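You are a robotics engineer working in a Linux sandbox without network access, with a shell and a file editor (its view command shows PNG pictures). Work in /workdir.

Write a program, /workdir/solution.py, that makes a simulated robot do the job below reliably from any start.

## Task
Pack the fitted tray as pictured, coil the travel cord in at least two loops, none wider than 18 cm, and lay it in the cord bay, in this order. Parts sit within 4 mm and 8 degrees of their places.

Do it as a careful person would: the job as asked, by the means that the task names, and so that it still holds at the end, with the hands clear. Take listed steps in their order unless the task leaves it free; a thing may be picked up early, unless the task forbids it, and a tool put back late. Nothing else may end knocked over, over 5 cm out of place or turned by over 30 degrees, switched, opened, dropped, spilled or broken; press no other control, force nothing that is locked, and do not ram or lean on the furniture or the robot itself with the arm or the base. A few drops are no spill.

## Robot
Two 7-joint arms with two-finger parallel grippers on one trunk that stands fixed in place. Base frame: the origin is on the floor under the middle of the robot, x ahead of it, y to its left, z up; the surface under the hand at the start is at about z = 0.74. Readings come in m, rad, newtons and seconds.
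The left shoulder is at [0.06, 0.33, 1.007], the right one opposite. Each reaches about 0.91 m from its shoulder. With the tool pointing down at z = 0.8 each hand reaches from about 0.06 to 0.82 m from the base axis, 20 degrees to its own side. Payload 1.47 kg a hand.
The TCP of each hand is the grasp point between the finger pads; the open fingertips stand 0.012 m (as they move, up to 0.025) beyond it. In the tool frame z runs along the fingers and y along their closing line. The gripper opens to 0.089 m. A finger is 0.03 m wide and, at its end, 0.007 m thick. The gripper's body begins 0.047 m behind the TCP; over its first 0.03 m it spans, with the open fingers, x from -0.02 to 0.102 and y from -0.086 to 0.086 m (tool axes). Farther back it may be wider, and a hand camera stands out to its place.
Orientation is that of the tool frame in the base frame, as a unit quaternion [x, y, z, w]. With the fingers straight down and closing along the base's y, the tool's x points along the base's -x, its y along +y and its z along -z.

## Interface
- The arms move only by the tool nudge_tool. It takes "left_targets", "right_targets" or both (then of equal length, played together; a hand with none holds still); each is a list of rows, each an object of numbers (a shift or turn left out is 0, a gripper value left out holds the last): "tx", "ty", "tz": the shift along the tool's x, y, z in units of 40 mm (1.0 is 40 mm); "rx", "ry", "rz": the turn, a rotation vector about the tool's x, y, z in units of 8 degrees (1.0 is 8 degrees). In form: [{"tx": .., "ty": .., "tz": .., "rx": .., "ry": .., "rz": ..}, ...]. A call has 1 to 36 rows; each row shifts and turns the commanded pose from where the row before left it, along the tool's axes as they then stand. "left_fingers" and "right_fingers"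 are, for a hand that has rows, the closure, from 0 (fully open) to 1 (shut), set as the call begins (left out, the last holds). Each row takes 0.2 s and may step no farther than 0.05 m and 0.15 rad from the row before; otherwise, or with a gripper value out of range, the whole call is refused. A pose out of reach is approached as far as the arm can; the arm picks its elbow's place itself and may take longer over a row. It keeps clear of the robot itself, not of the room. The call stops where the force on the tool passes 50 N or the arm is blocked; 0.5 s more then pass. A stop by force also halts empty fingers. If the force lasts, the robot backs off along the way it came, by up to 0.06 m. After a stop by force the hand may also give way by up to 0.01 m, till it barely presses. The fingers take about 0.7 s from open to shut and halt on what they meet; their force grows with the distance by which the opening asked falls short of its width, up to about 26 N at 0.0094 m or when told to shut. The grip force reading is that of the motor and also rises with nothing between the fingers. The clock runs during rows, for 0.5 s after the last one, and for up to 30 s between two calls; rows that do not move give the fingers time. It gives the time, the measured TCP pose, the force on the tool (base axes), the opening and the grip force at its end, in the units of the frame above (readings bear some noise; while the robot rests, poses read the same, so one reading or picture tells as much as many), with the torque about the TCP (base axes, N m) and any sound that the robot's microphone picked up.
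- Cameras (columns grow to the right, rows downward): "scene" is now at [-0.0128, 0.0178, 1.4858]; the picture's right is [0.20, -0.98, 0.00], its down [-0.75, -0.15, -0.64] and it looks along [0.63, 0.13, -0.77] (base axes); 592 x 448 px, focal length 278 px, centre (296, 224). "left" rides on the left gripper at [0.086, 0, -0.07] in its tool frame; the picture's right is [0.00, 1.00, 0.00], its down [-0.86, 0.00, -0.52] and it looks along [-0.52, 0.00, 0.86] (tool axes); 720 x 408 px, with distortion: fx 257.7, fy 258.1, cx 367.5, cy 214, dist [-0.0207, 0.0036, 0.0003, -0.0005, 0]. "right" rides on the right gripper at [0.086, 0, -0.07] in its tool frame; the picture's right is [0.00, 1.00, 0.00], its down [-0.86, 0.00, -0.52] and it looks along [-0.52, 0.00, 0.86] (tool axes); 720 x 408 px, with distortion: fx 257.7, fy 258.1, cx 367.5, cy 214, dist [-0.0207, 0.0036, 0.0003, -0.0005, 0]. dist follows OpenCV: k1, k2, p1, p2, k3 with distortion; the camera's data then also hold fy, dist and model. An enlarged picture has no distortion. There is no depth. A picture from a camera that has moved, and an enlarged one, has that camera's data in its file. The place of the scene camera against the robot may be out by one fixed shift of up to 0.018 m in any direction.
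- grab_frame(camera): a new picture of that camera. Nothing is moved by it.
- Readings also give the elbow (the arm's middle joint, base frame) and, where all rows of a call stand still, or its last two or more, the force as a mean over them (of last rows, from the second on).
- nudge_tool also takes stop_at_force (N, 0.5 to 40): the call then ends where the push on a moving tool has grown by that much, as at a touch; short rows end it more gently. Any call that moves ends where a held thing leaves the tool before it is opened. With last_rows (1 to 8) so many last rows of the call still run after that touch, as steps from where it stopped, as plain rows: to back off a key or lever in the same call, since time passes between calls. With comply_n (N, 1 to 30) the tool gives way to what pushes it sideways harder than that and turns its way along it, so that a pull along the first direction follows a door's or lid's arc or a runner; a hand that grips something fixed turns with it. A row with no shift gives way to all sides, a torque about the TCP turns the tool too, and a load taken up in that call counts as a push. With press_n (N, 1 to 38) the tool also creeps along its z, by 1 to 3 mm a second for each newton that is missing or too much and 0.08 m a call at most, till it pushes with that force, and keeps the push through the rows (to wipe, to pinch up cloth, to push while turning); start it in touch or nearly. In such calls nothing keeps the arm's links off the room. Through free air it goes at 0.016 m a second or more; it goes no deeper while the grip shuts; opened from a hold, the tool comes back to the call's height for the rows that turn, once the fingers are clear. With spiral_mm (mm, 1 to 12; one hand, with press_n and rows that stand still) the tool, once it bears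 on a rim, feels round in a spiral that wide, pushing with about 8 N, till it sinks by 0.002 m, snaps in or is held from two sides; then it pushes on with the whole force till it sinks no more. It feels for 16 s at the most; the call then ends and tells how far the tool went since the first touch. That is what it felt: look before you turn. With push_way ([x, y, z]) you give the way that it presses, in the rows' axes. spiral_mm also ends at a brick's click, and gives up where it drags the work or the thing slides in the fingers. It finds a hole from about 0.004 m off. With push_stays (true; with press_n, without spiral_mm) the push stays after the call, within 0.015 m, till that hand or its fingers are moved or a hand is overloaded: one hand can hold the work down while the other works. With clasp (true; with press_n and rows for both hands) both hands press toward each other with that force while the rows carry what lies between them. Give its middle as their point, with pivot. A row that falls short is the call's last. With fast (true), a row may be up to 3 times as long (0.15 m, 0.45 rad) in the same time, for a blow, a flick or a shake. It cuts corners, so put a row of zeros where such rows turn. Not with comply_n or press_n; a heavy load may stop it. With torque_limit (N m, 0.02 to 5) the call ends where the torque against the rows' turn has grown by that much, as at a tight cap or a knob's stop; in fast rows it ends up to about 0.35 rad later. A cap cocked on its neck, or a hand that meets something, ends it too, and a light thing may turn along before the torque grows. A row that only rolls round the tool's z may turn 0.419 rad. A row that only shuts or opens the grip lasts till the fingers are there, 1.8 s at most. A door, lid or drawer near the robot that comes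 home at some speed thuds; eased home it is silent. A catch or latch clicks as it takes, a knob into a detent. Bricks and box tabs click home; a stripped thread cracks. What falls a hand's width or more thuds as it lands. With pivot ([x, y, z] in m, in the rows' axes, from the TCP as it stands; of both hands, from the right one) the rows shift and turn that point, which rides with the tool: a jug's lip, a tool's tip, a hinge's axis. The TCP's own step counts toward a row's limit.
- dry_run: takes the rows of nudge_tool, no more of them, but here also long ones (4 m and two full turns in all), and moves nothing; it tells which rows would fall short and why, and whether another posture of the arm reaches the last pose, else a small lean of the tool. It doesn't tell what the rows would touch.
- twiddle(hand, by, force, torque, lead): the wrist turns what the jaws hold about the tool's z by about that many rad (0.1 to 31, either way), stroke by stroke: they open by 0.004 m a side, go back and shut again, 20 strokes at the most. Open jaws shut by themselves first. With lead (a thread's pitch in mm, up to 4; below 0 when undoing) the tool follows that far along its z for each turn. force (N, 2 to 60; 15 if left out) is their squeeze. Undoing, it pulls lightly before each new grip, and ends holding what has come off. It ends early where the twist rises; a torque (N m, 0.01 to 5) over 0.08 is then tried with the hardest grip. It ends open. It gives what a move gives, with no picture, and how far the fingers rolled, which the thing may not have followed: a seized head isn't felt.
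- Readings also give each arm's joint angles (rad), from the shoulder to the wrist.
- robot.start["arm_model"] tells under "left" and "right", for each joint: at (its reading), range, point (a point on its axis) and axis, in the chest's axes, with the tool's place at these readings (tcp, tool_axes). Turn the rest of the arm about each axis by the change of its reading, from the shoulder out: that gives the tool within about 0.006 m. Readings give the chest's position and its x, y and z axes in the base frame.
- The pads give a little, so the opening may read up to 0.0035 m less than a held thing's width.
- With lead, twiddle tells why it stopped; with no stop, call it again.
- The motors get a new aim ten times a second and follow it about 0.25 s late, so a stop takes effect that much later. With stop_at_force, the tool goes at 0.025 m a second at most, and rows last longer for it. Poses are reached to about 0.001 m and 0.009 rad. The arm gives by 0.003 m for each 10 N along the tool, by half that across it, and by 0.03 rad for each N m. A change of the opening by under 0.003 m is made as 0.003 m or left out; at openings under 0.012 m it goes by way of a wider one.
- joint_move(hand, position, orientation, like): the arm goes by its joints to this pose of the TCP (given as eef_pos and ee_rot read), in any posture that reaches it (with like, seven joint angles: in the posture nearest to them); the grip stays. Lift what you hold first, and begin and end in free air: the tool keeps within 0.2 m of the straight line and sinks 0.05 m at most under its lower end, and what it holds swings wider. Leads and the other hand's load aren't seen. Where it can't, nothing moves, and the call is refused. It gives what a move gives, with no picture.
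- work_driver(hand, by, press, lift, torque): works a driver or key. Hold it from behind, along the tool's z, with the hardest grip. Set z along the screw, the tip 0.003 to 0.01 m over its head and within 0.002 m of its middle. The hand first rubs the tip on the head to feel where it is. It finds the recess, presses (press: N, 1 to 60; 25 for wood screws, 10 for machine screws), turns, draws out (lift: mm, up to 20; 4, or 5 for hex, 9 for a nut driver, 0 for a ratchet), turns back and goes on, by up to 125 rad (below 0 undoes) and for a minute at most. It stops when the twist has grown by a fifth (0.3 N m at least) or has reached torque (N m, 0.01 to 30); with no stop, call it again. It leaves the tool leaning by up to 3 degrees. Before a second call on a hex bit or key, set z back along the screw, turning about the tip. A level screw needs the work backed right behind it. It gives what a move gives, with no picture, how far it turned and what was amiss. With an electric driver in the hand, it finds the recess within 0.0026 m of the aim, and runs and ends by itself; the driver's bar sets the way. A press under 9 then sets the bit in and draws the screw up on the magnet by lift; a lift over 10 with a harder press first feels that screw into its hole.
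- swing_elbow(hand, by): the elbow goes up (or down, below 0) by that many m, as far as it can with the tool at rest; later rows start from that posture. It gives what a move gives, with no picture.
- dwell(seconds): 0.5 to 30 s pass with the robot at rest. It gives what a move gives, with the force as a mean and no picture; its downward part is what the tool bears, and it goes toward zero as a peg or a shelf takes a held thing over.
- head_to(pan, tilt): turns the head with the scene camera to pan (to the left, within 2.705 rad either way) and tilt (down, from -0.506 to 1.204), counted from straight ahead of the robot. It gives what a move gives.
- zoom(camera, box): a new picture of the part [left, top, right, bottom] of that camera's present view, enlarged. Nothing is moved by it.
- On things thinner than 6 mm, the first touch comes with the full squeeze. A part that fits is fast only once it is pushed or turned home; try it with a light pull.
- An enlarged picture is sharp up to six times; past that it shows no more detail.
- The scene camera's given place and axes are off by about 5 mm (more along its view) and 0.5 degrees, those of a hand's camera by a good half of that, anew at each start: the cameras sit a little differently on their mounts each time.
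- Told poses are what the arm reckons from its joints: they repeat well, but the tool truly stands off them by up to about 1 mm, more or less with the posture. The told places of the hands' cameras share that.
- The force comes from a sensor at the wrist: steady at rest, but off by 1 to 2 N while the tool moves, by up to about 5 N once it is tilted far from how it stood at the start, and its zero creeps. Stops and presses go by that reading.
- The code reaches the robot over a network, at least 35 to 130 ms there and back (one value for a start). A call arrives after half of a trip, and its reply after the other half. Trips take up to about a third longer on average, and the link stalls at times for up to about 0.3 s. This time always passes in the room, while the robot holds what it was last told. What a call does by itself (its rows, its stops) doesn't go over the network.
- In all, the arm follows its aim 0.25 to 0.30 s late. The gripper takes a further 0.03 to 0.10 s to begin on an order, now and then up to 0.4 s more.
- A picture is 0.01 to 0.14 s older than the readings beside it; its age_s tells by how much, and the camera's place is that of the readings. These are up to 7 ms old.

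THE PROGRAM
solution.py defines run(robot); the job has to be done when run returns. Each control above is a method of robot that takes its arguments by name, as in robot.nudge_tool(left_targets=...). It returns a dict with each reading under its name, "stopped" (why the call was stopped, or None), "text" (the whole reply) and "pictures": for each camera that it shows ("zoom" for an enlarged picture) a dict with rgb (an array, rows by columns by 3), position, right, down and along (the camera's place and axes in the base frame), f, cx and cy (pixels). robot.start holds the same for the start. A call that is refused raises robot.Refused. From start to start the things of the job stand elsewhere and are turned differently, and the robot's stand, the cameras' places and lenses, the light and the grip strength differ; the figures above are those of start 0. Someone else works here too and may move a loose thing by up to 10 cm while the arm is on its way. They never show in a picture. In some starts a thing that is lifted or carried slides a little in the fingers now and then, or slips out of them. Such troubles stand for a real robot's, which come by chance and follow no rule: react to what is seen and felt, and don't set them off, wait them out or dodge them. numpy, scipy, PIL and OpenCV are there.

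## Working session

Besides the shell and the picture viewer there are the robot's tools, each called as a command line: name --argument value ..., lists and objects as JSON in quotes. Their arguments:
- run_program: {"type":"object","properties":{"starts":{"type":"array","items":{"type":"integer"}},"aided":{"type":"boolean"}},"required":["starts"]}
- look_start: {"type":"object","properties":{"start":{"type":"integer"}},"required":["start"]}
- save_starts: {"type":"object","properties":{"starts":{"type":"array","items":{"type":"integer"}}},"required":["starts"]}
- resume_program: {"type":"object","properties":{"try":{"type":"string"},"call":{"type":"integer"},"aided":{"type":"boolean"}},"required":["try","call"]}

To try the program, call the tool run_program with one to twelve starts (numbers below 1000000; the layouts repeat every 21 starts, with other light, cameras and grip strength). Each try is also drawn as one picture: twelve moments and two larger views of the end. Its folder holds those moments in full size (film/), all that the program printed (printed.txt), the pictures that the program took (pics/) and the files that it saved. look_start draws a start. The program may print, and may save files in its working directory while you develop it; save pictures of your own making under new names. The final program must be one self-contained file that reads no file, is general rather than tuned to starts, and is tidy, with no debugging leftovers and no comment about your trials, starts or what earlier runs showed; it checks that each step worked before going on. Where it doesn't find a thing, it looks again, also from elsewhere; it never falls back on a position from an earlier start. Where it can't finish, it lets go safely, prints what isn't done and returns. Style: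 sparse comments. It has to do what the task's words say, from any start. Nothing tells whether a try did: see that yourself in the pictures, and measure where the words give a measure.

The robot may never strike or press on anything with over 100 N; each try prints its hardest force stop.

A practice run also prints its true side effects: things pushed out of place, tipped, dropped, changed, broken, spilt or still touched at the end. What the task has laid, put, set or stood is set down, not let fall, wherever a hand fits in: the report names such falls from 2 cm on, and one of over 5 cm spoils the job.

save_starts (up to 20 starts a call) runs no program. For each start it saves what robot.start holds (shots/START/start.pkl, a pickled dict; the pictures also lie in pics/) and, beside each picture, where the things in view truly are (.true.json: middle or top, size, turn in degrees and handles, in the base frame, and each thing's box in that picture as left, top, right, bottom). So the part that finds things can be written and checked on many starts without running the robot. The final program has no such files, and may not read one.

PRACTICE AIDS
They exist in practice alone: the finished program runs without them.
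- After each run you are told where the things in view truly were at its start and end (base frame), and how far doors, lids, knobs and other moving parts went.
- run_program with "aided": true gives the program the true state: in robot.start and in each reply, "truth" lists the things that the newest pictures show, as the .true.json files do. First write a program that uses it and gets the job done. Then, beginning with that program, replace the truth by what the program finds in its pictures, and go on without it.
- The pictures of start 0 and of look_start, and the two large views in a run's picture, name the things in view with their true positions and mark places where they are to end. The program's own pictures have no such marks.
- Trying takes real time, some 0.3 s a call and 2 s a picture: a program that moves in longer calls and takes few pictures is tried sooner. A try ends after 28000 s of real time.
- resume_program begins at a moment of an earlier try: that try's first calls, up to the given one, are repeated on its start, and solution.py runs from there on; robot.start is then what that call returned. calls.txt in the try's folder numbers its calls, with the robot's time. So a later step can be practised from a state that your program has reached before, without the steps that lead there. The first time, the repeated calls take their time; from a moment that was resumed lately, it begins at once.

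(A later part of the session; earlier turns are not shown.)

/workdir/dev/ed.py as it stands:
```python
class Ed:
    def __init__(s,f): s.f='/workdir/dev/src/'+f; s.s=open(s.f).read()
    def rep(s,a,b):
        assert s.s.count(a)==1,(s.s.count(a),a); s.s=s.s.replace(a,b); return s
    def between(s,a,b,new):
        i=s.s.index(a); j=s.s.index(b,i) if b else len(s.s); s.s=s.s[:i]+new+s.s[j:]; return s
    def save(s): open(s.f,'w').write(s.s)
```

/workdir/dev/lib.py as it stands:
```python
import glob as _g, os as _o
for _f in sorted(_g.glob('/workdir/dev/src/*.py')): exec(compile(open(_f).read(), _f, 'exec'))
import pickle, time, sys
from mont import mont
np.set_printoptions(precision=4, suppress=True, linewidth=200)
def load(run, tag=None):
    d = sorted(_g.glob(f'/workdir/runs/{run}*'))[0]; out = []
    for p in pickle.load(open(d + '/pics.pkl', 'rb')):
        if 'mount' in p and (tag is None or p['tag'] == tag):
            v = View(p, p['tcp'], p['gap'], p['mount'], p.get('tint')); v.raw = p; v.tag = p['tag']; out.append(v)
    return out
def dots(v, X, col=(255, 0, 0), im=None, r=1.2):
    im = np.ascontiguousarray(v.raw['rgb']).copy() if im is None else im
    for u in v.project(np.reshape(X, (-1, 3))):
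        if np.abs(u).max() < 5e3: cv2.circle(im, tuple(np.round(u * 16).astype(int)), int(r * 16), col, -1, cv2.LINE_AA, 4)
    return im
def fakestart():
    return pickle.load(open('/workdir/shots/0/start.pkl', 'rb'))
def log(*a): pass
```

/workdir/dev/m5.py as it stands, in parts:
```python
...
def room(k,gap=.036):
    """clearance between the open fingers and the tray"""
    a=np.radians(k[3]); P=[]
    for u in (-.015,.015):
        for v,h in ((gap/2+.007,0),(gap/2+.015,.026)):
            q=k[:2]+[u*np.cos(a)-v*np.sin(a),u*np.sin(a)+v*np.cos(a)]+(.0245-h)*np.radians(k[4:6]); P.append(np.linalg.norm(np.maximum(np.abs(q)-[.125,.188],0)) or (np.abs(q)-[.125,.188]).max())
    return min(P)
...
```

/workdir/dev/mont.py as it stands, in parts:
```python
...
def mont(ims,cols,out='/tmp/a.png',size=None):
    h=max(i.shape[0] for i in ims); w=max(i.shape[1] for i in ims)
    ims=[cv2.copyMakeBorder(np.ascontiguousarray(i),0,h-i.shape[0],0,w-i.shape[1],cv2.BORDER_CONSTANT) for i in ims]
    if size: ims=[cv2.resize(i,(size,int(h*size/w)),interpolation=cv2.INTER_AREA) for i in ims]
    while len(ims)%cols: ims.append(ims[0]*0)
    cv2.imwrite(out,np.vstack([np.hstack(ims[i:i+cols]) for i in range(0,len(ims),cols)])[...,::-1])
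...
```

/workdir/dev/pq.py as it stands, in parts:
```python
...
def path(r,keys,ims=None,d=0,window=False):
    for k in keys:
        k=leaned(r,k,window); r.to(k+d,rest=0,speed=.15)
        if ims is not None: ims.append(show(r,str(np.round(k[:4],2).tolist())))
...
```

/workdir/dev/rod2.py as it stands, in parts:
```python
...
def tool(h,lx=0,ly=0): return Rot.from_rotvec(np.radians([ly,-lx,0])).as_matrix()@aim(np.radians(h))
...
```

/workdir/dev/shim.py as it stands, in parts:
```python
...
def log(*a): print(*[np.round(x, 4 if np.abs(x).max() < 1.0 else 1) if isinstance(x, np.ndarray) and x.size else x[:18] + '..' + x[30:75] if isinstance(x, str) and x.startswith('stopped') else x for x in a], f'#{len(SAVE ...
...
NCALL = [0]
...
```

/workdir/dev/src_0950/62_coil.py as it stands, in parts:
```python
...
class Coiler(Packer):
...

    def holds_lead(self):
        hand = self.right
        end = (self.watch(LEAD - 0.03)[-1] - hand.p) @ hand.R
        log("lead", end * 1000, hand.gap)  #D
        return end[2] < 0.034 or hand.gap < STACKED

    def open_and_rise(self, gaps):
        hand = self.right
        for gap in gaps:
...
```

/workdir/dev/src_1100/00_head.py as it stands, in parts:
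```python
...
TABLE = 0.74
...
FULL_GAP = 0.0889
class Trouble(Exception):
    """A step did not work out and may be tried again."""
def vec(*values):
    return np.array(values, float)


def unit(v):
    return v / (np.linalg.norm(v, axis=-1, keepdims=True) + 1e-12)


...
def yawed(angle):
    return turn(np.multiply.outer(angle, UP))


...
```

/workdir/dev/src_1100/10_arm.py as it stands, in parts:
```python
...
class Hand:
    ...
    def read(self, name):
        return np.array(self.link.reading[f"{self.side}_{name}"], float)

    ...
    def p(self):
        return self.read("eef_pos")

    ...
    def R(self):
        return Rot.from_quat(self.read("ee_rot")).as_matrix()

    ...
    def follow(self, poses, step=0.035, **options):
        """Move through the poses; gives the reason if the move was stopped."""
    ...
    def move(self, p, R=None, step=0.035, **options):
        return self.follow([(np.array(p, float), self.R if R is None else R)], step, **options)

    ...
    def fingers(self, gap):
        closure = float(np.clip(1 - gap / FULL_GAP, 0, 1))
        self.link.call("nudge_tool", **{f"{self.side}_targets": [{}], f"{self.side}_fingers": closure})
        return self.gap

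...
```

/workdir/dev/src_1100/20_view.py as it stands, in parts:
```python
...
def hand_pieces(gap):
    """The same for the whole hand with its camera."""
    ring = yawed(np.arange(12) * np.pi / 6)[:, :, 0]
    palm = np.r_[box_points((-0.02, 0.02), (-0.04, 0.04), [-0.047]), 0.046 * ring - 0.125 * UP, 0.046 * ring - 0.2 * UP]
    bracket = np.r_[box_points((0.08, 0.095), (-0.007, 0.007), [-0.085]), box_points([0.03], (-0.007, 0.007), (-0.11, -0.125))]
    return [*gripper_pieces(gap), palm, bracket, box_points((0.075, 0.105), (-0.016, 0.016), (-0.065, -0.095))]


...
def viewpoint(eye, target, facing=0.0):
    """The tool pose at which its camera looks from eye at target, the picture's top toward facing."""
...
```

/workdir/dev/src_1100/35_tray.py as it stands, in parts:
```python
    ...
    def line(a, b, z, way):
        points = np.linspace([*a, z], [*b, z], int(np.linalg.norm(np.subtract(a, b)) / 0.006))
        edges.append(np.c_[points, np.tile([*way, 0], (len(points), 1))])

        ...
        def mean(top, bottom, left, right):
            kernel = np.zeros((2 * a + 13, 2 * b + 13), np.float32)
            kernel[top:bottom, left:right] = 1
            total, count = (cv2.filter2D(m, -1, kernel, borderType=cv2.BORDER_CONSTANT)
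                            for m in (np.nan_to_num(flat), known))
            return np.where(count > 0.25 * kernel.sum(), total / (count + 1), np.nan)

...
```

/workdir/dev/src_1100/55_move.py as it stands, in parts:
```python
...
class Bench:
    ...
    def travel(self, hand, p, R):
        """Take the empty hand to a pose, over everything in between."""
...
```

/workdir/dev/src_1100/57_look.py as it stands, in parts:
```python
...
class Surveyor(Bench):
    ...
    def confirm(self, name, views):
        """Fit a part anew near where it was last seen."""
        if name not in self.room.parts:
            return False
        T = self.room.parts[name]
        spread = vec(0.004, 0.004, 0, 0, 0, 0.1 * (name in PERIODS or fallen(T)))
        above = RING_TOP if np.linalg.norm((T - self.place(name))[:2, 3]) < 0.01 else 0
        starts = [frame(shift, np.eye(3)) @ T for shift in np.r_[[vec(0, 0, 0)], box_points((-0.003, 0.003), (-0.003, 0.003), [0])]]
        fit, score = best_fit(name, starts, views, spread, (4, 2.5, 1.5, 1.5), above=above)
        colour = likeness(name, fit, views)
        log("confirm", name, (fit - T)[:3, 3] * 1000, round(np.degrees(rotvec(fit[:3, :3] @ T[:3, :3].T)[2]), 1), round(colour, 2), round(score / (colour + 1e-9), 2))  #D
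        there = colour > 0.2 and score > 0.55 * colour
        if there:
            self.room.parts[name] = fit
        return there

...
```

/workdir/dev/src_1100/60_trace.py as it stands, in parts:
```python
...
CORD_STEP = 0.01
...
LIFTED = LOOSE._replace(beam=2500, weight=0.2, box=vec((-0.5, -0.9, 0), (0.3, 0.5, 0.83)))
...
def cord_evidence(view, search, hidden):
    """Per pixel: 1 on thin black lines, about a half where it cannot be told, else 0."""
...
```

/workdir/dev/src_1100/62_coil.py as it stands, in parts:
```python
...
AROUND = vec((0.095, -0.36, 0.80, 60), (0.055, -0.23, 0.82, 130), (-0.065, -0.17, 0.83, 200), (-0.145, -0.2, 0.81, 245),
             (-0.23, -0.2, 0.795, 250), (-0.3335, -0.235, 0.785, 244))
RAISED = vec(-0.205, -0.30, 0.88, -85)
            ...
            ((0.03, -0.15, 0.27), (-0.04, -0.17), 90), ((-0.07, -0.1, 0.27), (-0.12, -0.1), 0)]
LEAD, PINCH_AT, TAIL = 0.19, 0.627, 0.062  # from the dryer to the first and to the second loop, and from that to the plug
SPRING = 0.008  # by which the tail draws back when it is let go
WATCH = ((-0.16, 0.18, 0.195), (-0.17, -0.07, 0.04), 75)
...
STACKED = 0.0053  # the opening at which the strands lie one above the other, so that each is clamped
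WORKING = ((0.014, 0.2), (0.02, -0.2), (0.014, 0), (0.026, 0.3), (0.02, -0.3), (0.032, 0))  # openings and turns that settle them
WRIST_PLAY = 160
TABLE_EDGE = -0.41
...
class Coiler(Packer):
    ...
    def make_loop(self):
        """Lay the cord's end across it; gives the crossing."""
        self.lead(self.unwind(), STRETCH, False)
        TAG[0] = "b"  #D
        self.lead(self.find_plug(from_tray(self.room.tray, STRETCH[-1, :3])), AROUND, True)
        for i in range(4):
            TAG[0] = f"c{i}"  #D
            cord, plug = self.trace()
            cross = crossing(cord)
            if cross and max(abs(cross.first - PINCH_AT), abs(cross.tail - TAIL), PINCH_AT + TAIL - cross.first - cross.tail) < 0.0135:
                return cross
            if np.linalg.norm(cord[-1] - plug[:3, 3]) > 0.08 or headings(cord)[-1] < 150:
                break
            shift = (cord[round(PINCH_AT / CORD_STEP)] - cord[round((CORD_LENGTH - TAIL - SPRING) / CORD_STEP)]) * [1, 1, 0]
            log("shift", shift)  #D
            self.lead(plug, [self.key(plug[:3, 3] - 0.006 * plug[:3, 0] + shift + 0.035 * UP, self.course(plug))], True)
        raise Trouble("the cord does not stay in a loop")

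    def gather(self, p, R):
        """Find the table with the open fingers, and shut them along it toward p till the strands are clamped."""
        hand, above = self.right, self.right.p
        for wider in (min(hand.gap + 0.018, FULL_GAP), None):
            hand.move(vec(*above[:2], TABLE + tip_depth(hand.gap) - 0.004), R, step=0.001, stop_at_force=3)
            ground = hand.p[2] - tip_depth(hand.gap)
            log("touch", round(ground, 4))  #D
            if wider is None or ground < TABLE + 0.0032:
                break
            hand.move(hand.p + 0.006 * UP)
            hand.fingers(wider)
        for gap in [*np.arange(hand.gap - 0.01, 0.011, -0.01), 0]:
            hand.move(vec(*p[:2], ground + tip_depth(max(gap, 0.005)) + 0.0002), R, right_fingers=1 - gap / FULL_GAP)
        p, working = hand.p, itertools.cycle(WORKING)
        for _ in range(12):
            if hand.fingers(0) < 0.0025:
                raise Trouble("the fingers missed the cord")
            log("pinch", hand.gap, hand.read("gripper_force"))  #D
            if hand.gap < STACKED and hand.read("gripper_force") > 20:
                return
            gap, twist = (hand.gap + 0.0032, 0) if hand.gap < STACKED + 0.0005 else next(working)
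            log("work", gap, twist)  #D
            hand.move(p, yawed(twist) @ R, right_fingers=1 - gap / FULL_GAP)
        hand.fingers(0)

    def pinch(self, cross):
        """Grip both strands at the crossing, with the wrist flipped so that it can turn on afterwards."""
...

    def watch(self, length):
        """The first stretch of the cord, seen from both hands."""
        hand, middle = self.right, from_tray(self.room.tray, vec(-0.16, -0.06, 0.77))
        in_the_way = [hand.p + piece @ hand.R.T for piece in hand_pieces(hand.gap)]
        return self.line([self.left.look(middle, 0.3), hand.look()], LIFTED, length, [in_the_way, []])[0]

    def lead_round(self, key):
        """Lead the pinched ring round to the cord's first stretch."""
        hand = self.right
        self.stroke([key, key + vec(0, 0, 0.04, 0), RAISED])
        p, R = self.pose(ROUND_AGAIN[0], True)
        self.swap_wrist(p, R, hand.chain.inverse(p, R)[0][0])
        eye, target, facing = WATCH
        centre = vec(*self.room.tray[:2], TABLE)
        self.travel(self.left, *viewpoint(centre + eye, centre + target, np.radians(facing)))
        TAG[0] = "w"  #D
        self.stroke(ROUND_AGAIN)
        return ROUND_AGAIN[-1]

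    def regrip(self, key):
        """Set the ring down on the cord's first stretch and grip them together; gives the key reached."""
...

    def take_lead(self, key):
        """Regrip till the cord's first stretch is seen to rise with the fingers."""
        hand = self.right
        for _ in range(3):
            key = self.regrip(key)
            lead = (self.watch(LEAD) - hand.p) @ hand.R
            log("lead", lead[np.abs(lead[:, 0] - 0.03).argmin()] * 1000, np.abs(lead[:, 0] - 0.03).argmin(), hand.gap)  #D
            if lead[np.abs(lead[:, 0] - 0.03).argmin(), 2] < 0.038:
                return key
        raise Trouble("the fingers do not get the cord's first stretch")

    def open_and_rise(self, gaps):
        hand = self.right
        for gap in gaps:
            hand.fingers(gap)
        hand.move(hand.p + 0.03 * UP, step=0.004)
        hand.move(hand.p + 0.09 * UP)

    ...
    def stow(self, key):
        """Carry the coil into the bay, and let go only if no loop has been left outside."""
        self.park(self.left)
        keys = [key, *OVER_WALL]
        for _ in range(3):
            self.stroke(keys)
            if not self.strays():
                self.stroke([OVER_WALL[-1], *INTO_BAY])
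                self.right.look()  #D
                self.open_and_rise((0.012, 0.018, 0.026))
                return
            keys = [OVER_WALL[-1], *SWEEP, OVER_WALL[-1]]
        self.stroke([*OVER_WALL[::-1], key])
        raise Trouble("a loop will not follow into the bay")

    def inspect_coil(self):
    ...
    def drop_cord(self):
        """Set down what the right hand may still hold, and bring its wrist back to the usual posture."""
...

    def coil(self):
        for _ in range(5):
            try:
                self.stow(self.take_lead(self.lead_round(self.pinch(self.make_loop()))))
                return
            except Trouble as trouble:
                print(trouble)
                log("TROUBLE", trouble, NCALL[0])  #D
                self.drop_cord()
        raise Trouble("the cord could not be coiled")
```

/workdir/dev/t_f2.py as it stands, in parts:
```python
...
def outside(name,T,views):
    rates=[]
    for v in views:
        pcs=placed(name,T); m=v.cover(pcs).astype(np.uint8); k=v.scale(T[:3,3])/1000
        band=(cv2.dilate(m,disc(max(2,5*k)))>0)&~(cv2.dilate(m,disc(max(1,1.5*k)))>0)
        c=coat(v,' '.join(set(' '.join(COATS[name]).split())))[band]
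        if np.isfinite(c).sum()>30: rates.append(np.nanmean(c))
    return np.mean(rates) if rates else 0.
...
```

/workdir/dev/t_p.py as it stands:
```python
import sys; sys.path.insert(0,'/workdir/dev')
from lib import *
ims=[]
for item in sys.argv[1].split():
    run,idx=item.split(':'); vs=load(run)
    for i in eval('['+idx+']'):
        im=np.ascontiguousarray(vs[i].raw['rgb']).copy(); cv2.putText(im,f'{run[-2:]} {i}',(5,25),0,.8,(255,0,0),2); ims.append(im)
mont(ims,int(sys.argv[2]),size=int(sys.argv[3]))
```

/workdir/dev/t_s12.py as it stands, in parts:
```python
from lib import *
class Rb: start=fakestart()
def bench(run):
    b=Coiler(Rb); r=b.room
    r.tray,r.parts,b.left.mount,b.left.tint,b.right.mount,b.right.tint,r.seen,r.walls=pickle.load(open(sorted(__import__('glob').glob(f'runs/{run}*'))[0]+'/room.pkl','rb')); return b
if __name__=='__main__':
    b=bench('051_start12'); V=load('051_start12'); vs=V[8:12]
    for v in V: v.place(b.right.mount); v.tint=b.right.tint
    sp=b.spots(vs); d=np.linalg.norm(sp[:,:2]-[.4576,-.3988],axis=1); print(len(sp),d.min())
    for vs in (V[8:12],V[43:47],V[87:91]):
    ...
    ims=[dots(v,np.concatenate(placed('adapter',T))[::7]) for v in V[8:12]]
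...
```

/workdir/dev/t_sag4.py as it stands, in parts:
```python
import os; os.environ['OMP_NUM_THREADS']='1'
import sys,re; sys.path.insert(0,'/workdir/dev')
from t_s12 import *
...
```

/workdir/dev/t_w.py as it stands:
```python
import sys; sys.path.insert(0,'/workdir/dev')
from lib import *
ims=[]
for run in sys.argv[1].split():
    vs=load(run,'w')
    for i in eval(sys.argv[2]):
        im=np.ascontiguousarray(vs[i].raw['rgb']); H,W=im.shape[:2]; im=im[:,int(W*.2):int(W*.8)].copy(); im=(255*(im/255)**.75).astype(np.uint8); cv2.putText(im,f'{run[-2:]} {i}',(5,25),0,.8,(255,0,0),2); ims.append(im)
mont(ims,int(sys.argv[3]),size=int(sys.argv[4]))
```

View /tmp/a.png

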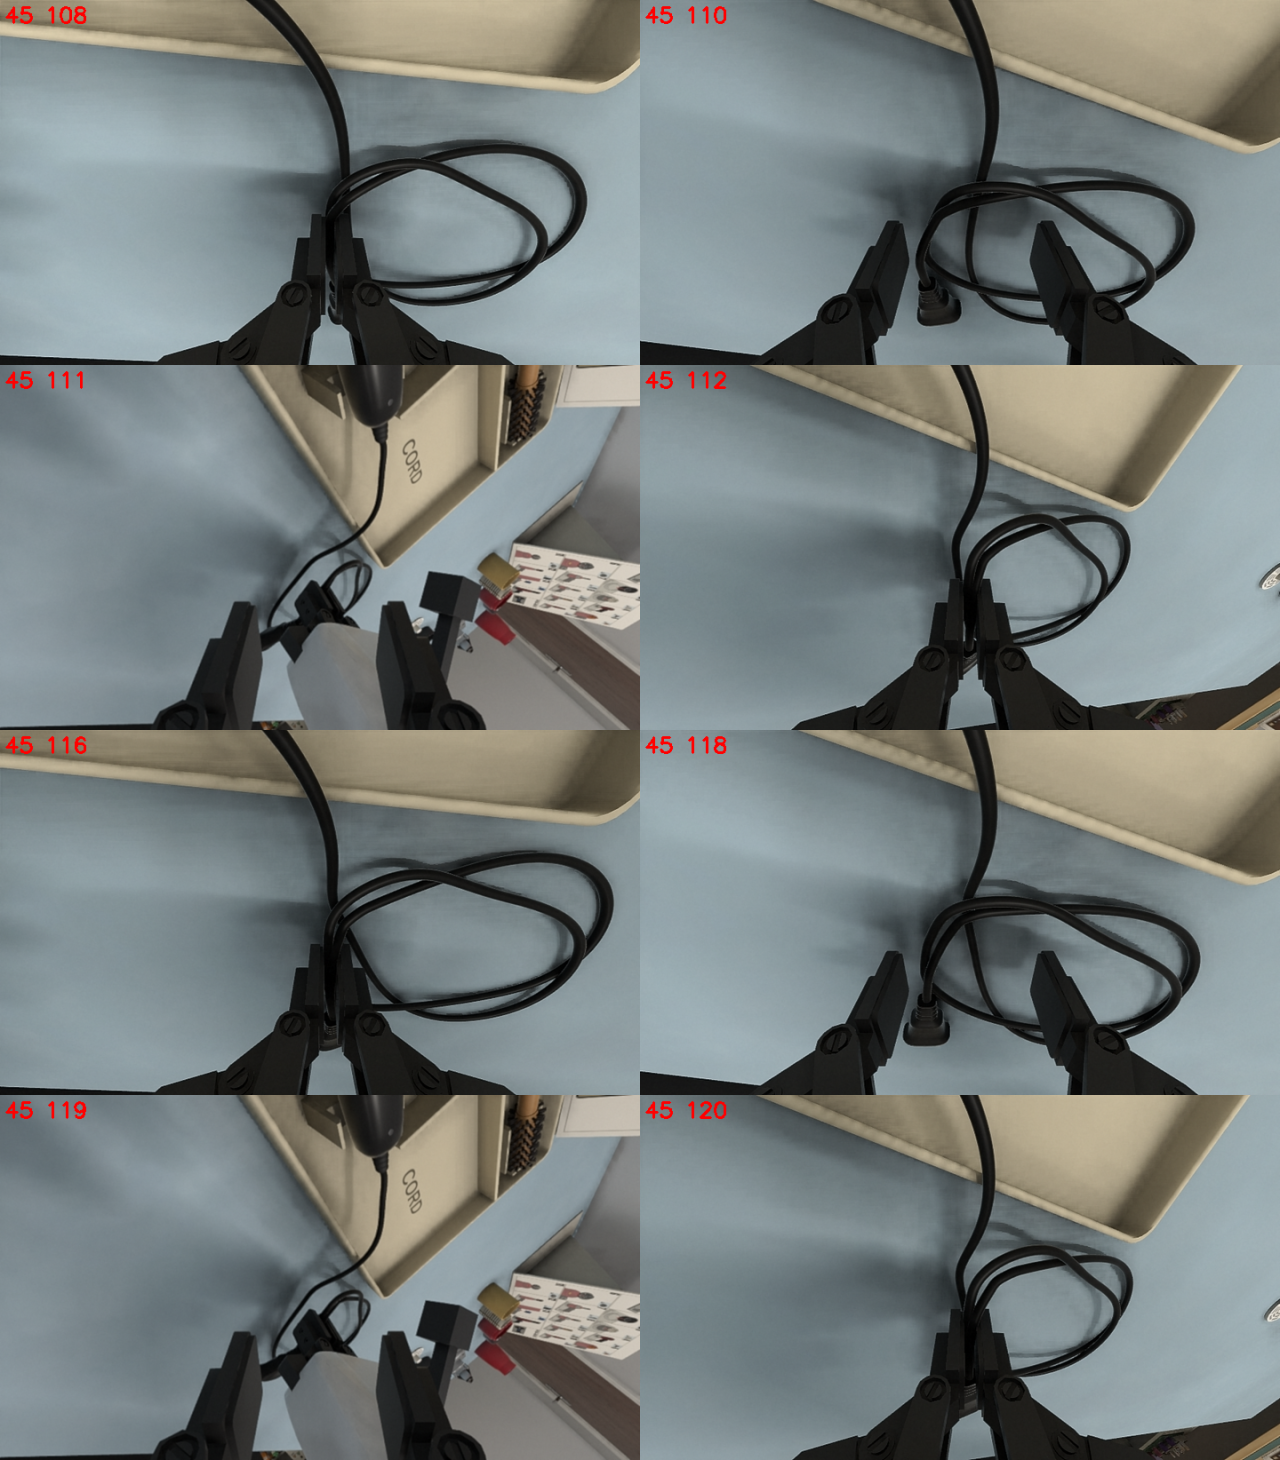

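```bash
cd /workdir && for s in 37 40 42 43 44 45 46 48 49 50 51 52; do echo -n "$s: "; sed -n '/PACKED/,/strays/p' runs/057_start$s/log.txt | grep -E '^(touch|pinch|lead )' | head -40 | awk '$1=="touch"{printf " |T%.1f", ($2-0.74)*1000} $1=="pinch"{printf " %.1f/%.0f", $2*1000,$3} $1=="lead"{printf " => %s %s %s %s", $2,$3,$4,$5}'; echo; done; grep -h '^gripped dryer' runs/057_start{37,40,42,43,44,45,46,48,49,50,51,52}/log.txt | awk '{printf "%s ", $(NF-1)}'; python3 dev/t_w.py "057_start37 057_start40 057_start42 057_start43 057_start46 057_start48 057_start49 057_start50 057_start51 057_start52 057_start44 057_start45" "[5]" 4 330
```

```text
37:  |T0.4 4.8/22 |T0.8 4.8/13 4.4/19 4.4/20 => [32.3 3.3 19.2] 16
40:  |T1.1 4.3/28 |T1.4 4.3/28 => [32. 6.4 22.7] 16
42:  |T0.4 4.4/27 |T0.4 4.4/28 => [27.4 6.9 23.9] 17
43:  |T0.5 4.8/22 |T0.4 8.1/7 7.6/10 8.1/18 8.1/9 5.9/22 7.6/19 5.6/23 6.7/8 4.8/23 => [31.6 1.6 18.9] 16
44:  |T0.3 4.9/19 4.9/22 |T0.1 7.3/24 8.0/17 7.3/18 8.4/9 6.6/28 6.3/19 5.9/28 7.7/12 6.3/19 7.3/16 5.9/28 4.9/28 => [31.7 51.6 38.4] 17
45:  |T0.3 4.8/13 8.8/2 6.0/6 4.8/20 |T0.5 6.8/18 7.6/10 8.4/15 8.0/12 6.8/21 8.0/20 6.8/21 7.6/12 7.6/21 8.0/10 6.8/20 8.0/16 => [34.5 -4.7 38.7] 14 |T0.6 4.8/14 4.8/18 8.4/2 6.4/7 6.8/20 6.8/21 6.4/21 8.0/16 6.0/21 7.6/8 7.2/20 8.0/8 => [28.5 -5.3 37.4] 15
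46:  |T0.5 4.8/22 |T0.4 4.4/22 => [28.1 4. 21.9] 17
48:  |T0.5 4.8/26 |T0.2 4.5/26 => [29.1 3.3 17.2] 17
49:  |T0.4 4.8/28 |T0.3 4.4/28 => [34. 9.3 23.2] 16
50:  |T0.1 5.0/28 |T3.7 |T0.1 7.9/27 8.3/18 7.9/28 8.9/13 7.9/26 8.3/19 7.9/28 8.3/21 7.9/28 7.9/16 6.3/28 7.6/18 => [32. 2.7 18.6] 16
51:  |T0.1 4.9/28 |T0.7 5.6/4 4.3/28 => [33. 5.7 21.9] 16
52:  |T0.3 4.8/28 |T5.0 |T0.6 8.0/9 7.6/17 7.6/24 8.4/16 8.0/27 8.4/19 8.0/28 8.8/12 8.0/21 8.8/15 8.0/25 8.4/19 => [28.2 3.4 16. ]
21.8 27.5 28.1 22.8 27.5 20.7 22.3 25.5 27.8 28.1 27.4 27.6 
```

View /tmp/a.png

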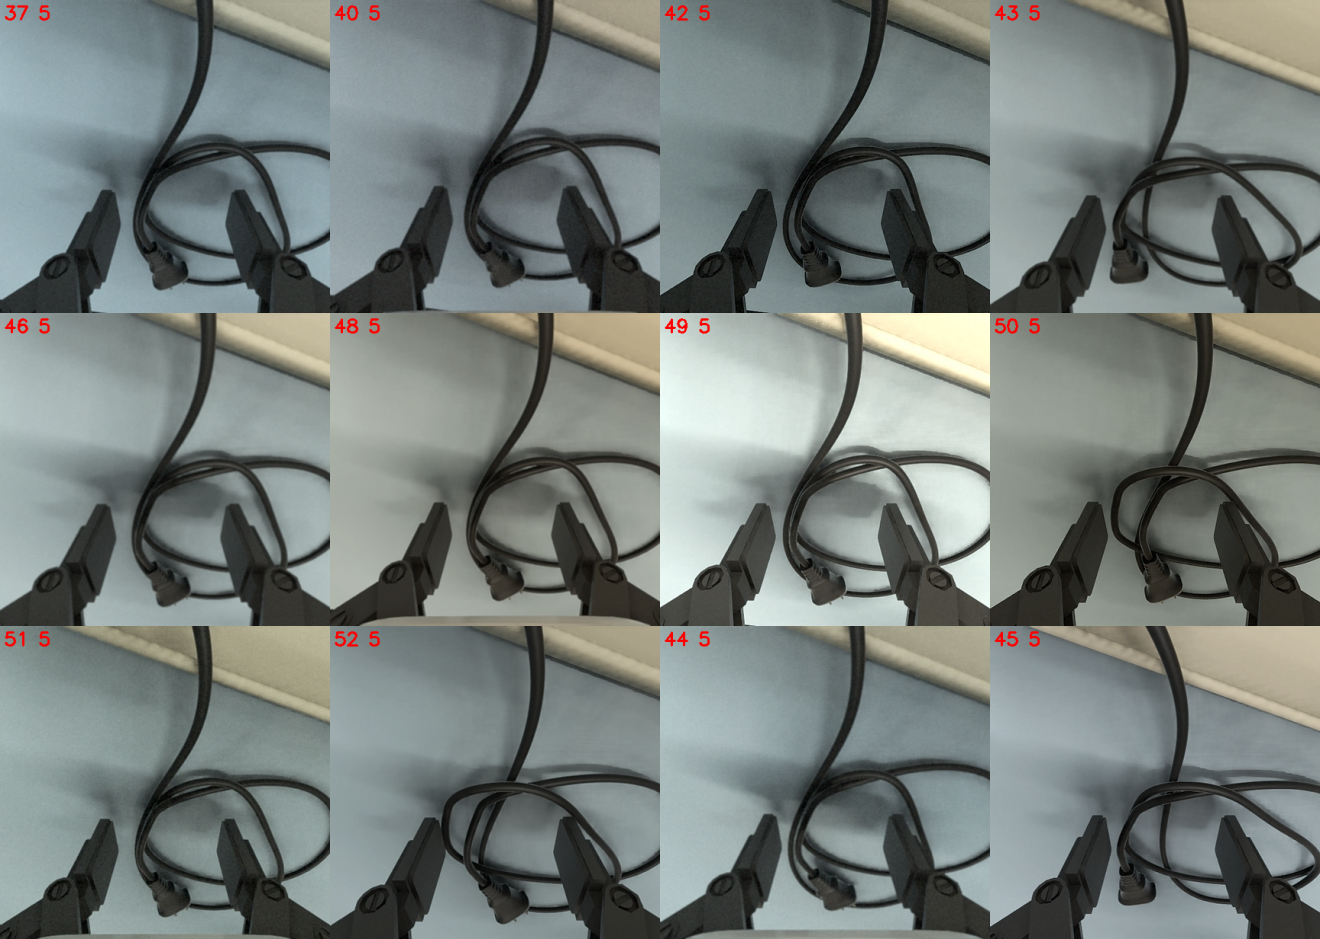

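```bash
cd /workdir && cat > dev/t_ev.py <<'EOF'
import sys; sys.path.insert(0,'/workdir/dev')
from t_s12 import *
run=sys.argv[1]; b=bench(run); V=load(run); ims=[]
for i in eval(sys.argv[2]):
    l,r=V[i],V[i+1]; way=[r.tcp+p@r.tool.T for p in hand_pieces(r.gap)]
    cord,sup=b.line([l,r],LIFTED,LEAD,[way,[]]); print(((cord-r.tcp)@r.tool*1000).round()[10:].astype(int).tolist(),sup.round(1))
    for v,h in ((l,way),(r,[])):
        g=v.rgb.mean(2); print(np.percentile(g,[.5,2,50]).round())
        ims+=[dots(v,cord,r=2),np.repeat((cord_evidence(v,LIFTED,h)*255).astype(np.uint8)[...,None],3,2)]
mont(ims,2,size=600)
EOF
python3 dev/t_ev.py 057_start44 "[106]"
```

```text
[[82, 23, 4], [73, 24, 6], [64, 26, 10], [56, 30, 15], [49, 35, 21], [44, 41, 26], [38, 46, 32], [32, 52, 38], [26, 57, 44], [20, 63, 50]] [0.6 0.6 0.6 0.6 0.6 0.6 0.6 0.6 0.8 0.9 0.9 0.7 0.7 1.  0.9 0.9 0.9 0.9 0.9]
[ 11.  21. 149.]
[  9.  16. 140.]
```

View /tmp/a.png

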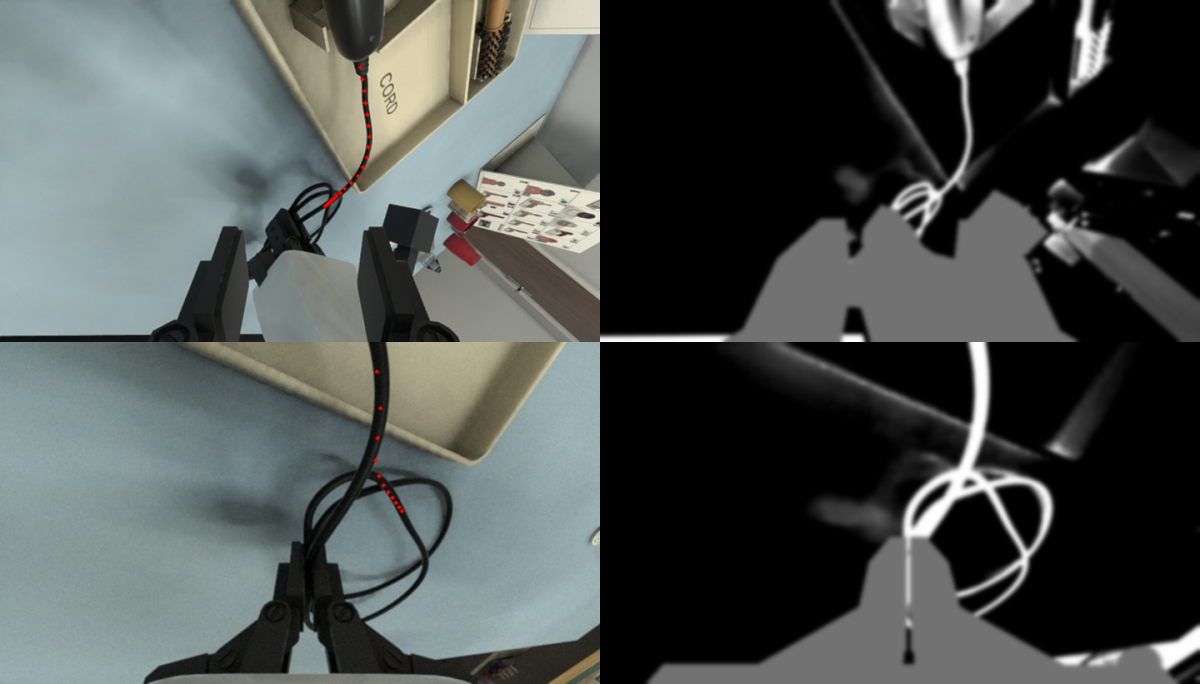

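```bash
cd /workdir && cat > dev/t_ld.py <<'EOF'
import os; os.environ['OMP_NUM_THREADS']='1'
import sys,re; sys.path.insert(0,'/workdir/dev')
from t_s12 import *
import glob, multiprocessing as mp
cv2.setNumThreads(1)
RUNS=[x.split('/')[-1] for p in ('055','056','057') for x in sorted(glob.glob(f'runs/{p}*'))]
def one(run):
    b=bench(run); V=None; out=[]; L=open(f'runs/{run}/log.txt').read().split('\n')
    for k,ln in enumerate(L):
        if ln.startswith('lead '):
            V=V or load(run); n=int(ln.split('#')[-1]); l,r=V[n-2],V[n-1]; way=[r.tcp+p@r.tool.T for p in hand_pieces(r.gap)]
            cord,sup=b.line([l,r],LIFTED,LEAD,[way,[]]); t=(cord-r.tcp)@r.tool*1000
            z=[np.round(t[np.abs(t[:,0]-x).argmin(),1:]).astype(int).tolist() for x in (70,60,50,40,30)]
            nxt=next((x[:12] for x in L[k:] if x.startswith(('strays','lower','TROUBLE'))),'')
            out.append(f"{run[1:3]}_{run[-2:]}:{n} {z} z{np.round((cord[[10,12,14],2]-TABLE)*1000).astype(int)} {nxt}")
    return out[:3]
if __name__=='__main__':
    with mp.Pool(2) as p: print('\n'.join(sum(p.map(one,RUNS,1),[])))
EOF
time python3 dev/t_ld.py
```

```text
55_25:103 [[9, 23], [13, 27], [15, 32], [18, 41], [18, 46]] z[40 32 24] TROUBLE the 
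55_26:110 [[18, 34], [16, 39], [14, 44], [7, 53], [4, 56]] z[41 31 21] TROUBLE the 
55_27:111 [[28, 33], [23, 40], [20, 44], [17, 48], [14, 51]] z[39 30 22] 
55_28:105 [[31, 19], [35, 34], [36, 42], [39, 57], [41, 64]] z[60 50 36] lower [-157.
55_28:113 [[-9, -5], [-3, -3], [-1, 1], [1, 7], [-2, 21]] z[61 53 38] TROUBLE the 
55_29:125 [[22, 23], [21, 27], [19, 31], [15, 35], [12, 38]] z[52 43 35] TROUBLE the 
55_30:100 [[31, 36], [28, 39], [25, 43], [18, 50], [15, 54]] z[40 32 24] TROUBLE the 
55_31:98 [[29, 43], [28, 50], [26, 56], [21, 64], [17, 65]] z[49 34 19] TROUBLE the 
55_32:128 [[23, 25], [18, 31], [15, 35], [12, 39], [9, 42]] z[43 38 29] 
55_33:108 [[26, 19], [16, 11], [5, -5], [-7, -32], [-7, -32]] z[46 49 54] TROUBLE the 
55_34:98 [[22, 23], [19, 28], [16, 32], [13, 37], [10, 41]] z[52 42 32] TROUBLE the 
55_35:118 [[20, 21], [18, 25], [16, 29], [11, 37], [9, 40]] z[47 40 31] TROUBLE the 
55_36:103 [[27, 29], [25, 34], [23, 38], [19, 43], [16, 47]] z[47 38 27] 
56_38:108 [[20, 16], [18, 16], [10, 14], [6, 13], [3, 11]] z[50 48 48] strays 0 #10
56_39:134 [[22, 17], [19, 17], [15, 17], [10, 17], [6, 15]] z[51 50 48] strays 0 #13
56_47:110 [[25, 24], [21, 23], [16, 21], [6, 19], [2, 18]] z[44 43 43] strays 0 #11
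56_49:130 [[15, 17], [13, 16], [9, 15], [5, 14], [3, 14]] z[48 48 48] strays 0 #13
57_37:105 [[19, 21], [15, 21], [11, 21], [6, 20], [3, 19]] z[44 43 41] strays 0 #10
57_40:120 [[27, 28], [23, 27], [14, 24], [10, 23], [5, 22]] z[40 39 39] strays 0 #12
57_42:98 [[27, 26], [23, 26], [19, 26], [14, 26], [5, 23]] z[42 40 38] strays 0 #99
57_43:100 [[16, 20], [11, 20], [8, 20], [5, 21], [2, 21]] z[46 44 42] strays 0 #10
57_44:108 [[24, 6], [26, 10], [35, 21], [46, 32], [52, 38]] z[62 56 49] lower [-166.
57_45:113 [[4, 24], [3, 28], [1, 32], [-2, 36], [-5, 39]] z[37 29 21] lower [-208.
57_45:121 [[6, 23], [3, 27], [-1, 31], [-4, 34], [-5, 37]] z[37 32 23] strays 2498 
57_46:110 [[27, 28], [19, 28], [14, 28], [9, 27], [5, 24]] z[41 39 36] strays 0 #11
57_48:105 [[27, 26], [19, 26], [13, 25], [8, 22], [4, 19]] z[43 41 39] strays 0 #10
57_49:100 [[24, 23], [20, 23], [13, 24], [9, 23], [6, 22]] z[44 43 41] strays 0 #10
57_50:103 [[17, 18], [13, 18], [9, 18], [6, 18], [3, 18]] z[48 47 44] strays 0 #10
57_51:100 [[23, 22], [19, 22], [13, 22], [8, 21], [4, 21]] z[44 44 42] strays 0 #10
57_52:105 [[22, 15], [15, 15], [11, 17], [7, 18], [4, 19]] z[50 48 44] strays 0 #10
real	0m17.421s
user	0m25.686s
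sys	0m7.928s
```

```bash
cd /workdir && python3 dev/t_w.py "057_start37 057_start46 057_start43 057_start45 057_start50 057_start52" "[1,3]" 4 340
```

```text
(no output)
```

View /tmp/a.png

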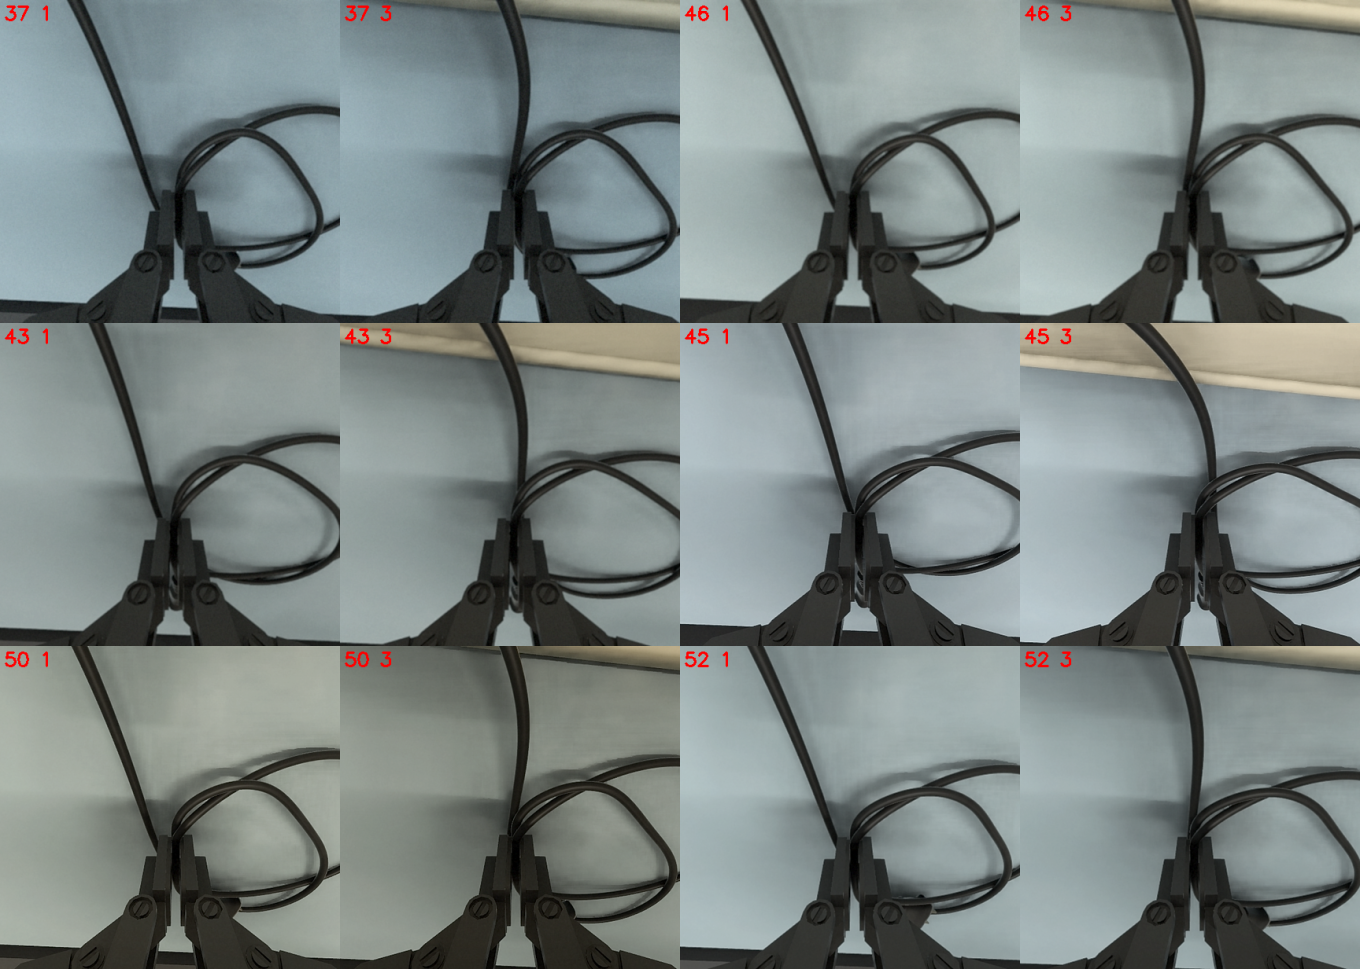

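```bash
cd /workdir && cat > /tmp/e3.py <<'EOF'
import sys; sys.path.insert(0,'/workdir/dev')
from ed import Ed
e=Ed('62_coil.py')
e.rep("(-0.3335, -0.235, 0.785, 244))","(-0.347, -0.232, 0.785, 244))")
e.rep("0.19, 0.627, 0.062","0.19, 0.627, 0.064")
e.between("WORKING = ","WRIST_PLAY","""# Openings, turns and steps away from the plug that settle them.
WORKING = ((0.014, 0.2, 0.003), (0.02, -0.2, 0.008), (0.014, 0, 0.012), (0.026, 0.3, 0.015), (0.02, -0.3, 0.012), (0.032, 0, 0.015))
""")
e.rep("""        for i in range(4):
            TAG[0] = f"c{i}"  #D
""","""        for slack in (0.0095, 0.0095, 0.012, 0.018):
            TAG[0] = f"c{slack}"  #D
""")
e.rep("""            if cross and max(abs(cross.first - PINCH_AT), abs(cross.tail - TAIL), PINCH_AT + TAIL - cross.first - cross.tail) < 0.0135:
""","""            if cross and abs(cross.tail - TAIL) < slack and abs(cross.first - PINCH_AT) < slack + 0.004:
""")
e.rep("""            gap, twist = (hand.gap + 0.0032, 0) if hand.gap < STACKED + 0.0005 else next(working)
            log("work", gap, twist)  #D
            hand.move(p, yawed(twist) @ R, right_fingers=1 - gap / FULL_GAP)
""","""            if hand.gap < STACKED + 0.0005:
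                hand.fingers(hand.gap + 0.0032)
            else:
                gap, twist, step = next(working)
                hand.follow([(hand.p, hand.R), (p + step * unit(R[:, 0] * [1, 1, 0]), yawed(twist) @ R)], right_fingers=1 - gap / FULL_GAP)
""")
e.rep("""        eye, target, facing = WATCH
        centre = vec(*self.room.tray[:2], TABLE)
        self.travel(self.left, *viewpoint(centre + eye, centre + target, np.radians(facing)))
        TAG[0] = "w"  #D
""","""        TAG[0] = "w"  #D
""")
e.rep("""        in_the_way = [hand.p""","""        centre, (eye, target, facing) = vec(*self.room.tray[:2], TABLE), WATCH
        self.travel(self.left, *viewpoint(centre + eye, centre + target, np.radians(facing)))
        in_the_way = [hand.p""")
e.between("    def take_lead(","    def open_and_rise(",'''    def holds_lead(self):
        """Whether the cord's first stretch is seen to rise with the fingers."""
        hand, cord = self.right, self.watch(LEAD)
        lead = (cord - hand.p) @ hand.R
        log("lead", lead[np.abs(lead[:, 0] - 0.03).argmin()] * 1000, np.abs(lead[:, 0] - 0.03).argmin(), round(cord[14, 2] - TABLE, 3), hand.gap, NCALL[0])  #D
        return lead[np.abs(lead[:, 0] - 0.03).argmin(), 2] < 0.031 or cord[round(0.14 / CORD_STEP), 2] > TABLE + 0.04

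''')
e.rep("""                self.open_and_rise((0.012, 0.018, 0.026))
                return
""","""                self.open_and_rise((0.012, 0.018, 0.026))
                return True
""")
e.rep("""        raise Trouble("a loop will not follow into the bay")
""","""        return False
""")
e.rep('''"""Carry the coil into the bay, and let go only if no loop has been left outside."""''','''"""Carry the coil into the bay, or back again if a loop stays outside; tells if it is in."""''')
e.between("    def coil(self):",None,'''    def coil(self):
        for _ in range(4):
            try:
                key = self.lead_round(self.pinch(self.make_loop()))
                for _ in range(7):
                    key = self.regrip(key)
                    if self.holds_lead() and self.stow(key):
                        return
                raise Trouble("the fingers do not get the cord's first stretch")
            except Trouble as trouble:
                print(trouble)
                log("TROUBLE", trouble, NCALL[0])  #D
                self.drop_cord()
        raise Trouble("the cord could not be coiled")
''')
e.save()
EOF
python3 /tmp/e3.py; sed -n '/def lead_round/,/def holds_lead/p' dev/src/62_coil.py; sed -n '/TROUBLE a loop/,$p' runs/057_start45/log.txt | grep -vE '^(stroke None|plug \[|touch|work|pinch|via park|glance)' | cut -c1-150 | head -30;  sed -n '/strays 2666/,/TROUBLE a loop/p' runs/057_start45/log.txt
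```

```text
    def lead_round(self, key):
        """Lead the pinched ring round to the cord's first stretch."""
        hand = self.right
        self.stroke([key, key + vec(0, 0, 0.04, 0), RAISED])
        p, R = self.pose(ROUND_AGAIN[0], True)
        self.swap_wrist(p, R, hand.chain.inverse(p, R)[0][0])
        TAG[0] = "w"  #D
        self.stroke(ROUND_AGAIN)
        return ROUND_AGAIN[-1]

    def regrip(self, key):
        """Set the ring down on the cord's first stretch and grip them together; gives the key reached."""
        hand, course = self.right, ROUND_AGAIN[-1, 3]
        inward = yawed(np.radians(course))[:, 1]
        for z in (0.785, 0.777):
            cord = self.watch(LEAD + 0.01)
            last, key = key, self.key(vec(*cord[round(LEAD / CORD_STEP), :2], z) - 0.018 * inward, course)
            log("lower", key * [1000, 1000, 1000, 1], ((cord[16::3] - hand.p) @ hand.R * 1000).round().astype(int).tolist())  #D
            if np.abs(key[:2] - [-0.215, -0.085]).max() > 0.06:
                raise Trouble("the cord does not leave the dryer as it should")
            self.stroke([last, key])
        for u in (0.2, 0.4, 0.7, 1):
            p, R = self.pose(key + u * vec(*0.016 * inward, 12), True)
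            hand.move(p, R, right_fingers=1 - 0.054 * u / FULL_GAP)
        hand.move(p + 0.007 * R[:, 1], R, right_fingers=1 - 0.068 / FULL_GAP)
        key += vec(*0.016 * inward, 12)
        self.watch(0.02)  #D
        self.gather(p, R)
        key[2] = hand.p[2]
        raised = vec(*(key[:2] + [0.012, -0.008]), 0.80, 200, 15)
        self.stroke([key, raised])
        return raised

    def holds_lead(self):
TROUBLE a loop will not follow into the bay 525 #124
plug? [-0.2446 -0.1028  0.749 ] -11.0 0.25 #129
plug? [-0.1391 -0.1517  0.749 ] 90.0 0.27 #132
plug at [-0.2501 -0.1073  0.749 ] -174.0 0.33 #138
trace 0.54 0.0 end [-0.4869  0.0769  0.7423] 84.0 546.0 #138
unwind 546.4660630910574 2.0 205.3265627071271 #138
plug? [-0.2212 -0.3559  0.749 ] -73.0 0.06 #143
plug at [-0.1788 -0.4359  0.749 ] -66.0 0.49 #145
trace 0.69 0.45 end [-0.1947 -0.4005  0.7412] 290.0 294.0 #145
unwind 293.75309300960305 1.0 25.326562707127124 #145
plug? [-0.0523 -0.5629  0.749 ] -104.0 0.03 #150
plug at [-0.2033 -0.4105  0.749 ] 65.0 0.61 #152
trace 0.62 0.45 end [-0.1045 -0.5664  0.7431] 301.0 65.0 #152
plug at [ 0.0748 -0.3993  0.749 ] -29.0 0.41 #155
plug? [-0.0059 -0.8847  0.749 ] 0.0 0.0 #160
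plug at [-0.3404 -0.2513  0.749 ] -48.0 0.65 #161
trace 0.59 0.45 end [ 0.0576 -0.8214  0.7419] -50.0 -48.0 #161
TROUBLE the cord does not stay in a loop 689 #161
plug? [-0.0021 -0.8886  0.749 ] 0.0 0.0 #165
plug at [-0.3399 -0.251   0.749 ] -46.0 0.63 #166
trace 0.58 0.45 end [ 0.0614 -0.8253  0.7419] -50.0 -46.0 #166
plug at [ 0.0575 -0.4081  0.749 ] -46.0 0.38 #169
plug? [-0.3023 -0.1433  0.749 ] 35.0 0.26 #174
plug at [-0.3012 -0.1467  0.749 ] 31.0 0.78 #175
trace 0.72 0.54 end [-0.3353 -0.1661  0.7408] 38.0 31.0 #175
TROUBLE the cord does not stay in a loop 759 #175
plug? [-0.3029 -0.1451  0.749 ] 37.0 0.24 #179
plug at [-0.3011 -0.1466  0.749 ] 30.0 0.77 #180
trace 0.72 0.55 end [-0.334  -0.1656  0.7418] 38.0 30.0 #180
plug at [ 0.0529 -0.4179  0.749 ] -41.0 0.46 #183
strays 2666 #124
stroke None [ -0.2  -0.1   0.8 200. ] [ 0.6677 -0.299  -0.3504] 0.2 [ 0.4  0.5  0.3  1.9 -0.5  0.9  0.7] 0.0044 #124
TROUBLE a loop will not follow into the bay 525 #124
```

```bash
cd /workdir && cat > /tmp/e4.py <<'EOF'
import sys; sys.path.insert(0,'/workdir/dev')
from ed import Ed
e=Ed('62_coil.py')
e.rep("""        centre, (eye, target, facing) = vec(*self.room.tray[:2], TABLE), WATCH
        self.travel(self.left, *viewpoint(centre + eye, centre + target, np.radians(facing)))
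        in_the_way""","""        self.stand_by()
        in_the_way""")
e.rep("""    def watch(self, length):""","""    def stand_by(self):
        centre, (eye, target, facing) = vec(*self.room.tray[:2], TABLE), WATCH
        self.travel(self.left, *viewpoint(centre + eye, centre + target, np.radians(facing)))

    def watch(self, length):""")
e.rep("""        TAG[0] = "w"  #D
""","""        self.stand_by()
        TAG[0] = "w"  #D
""").save()
EOF
python3 /tmp/e4.py; python3 dev/t_p.py "057_start45:124,126,139,141,146,148,156,158,170,172" 2 560
```

```text
(no output)
```

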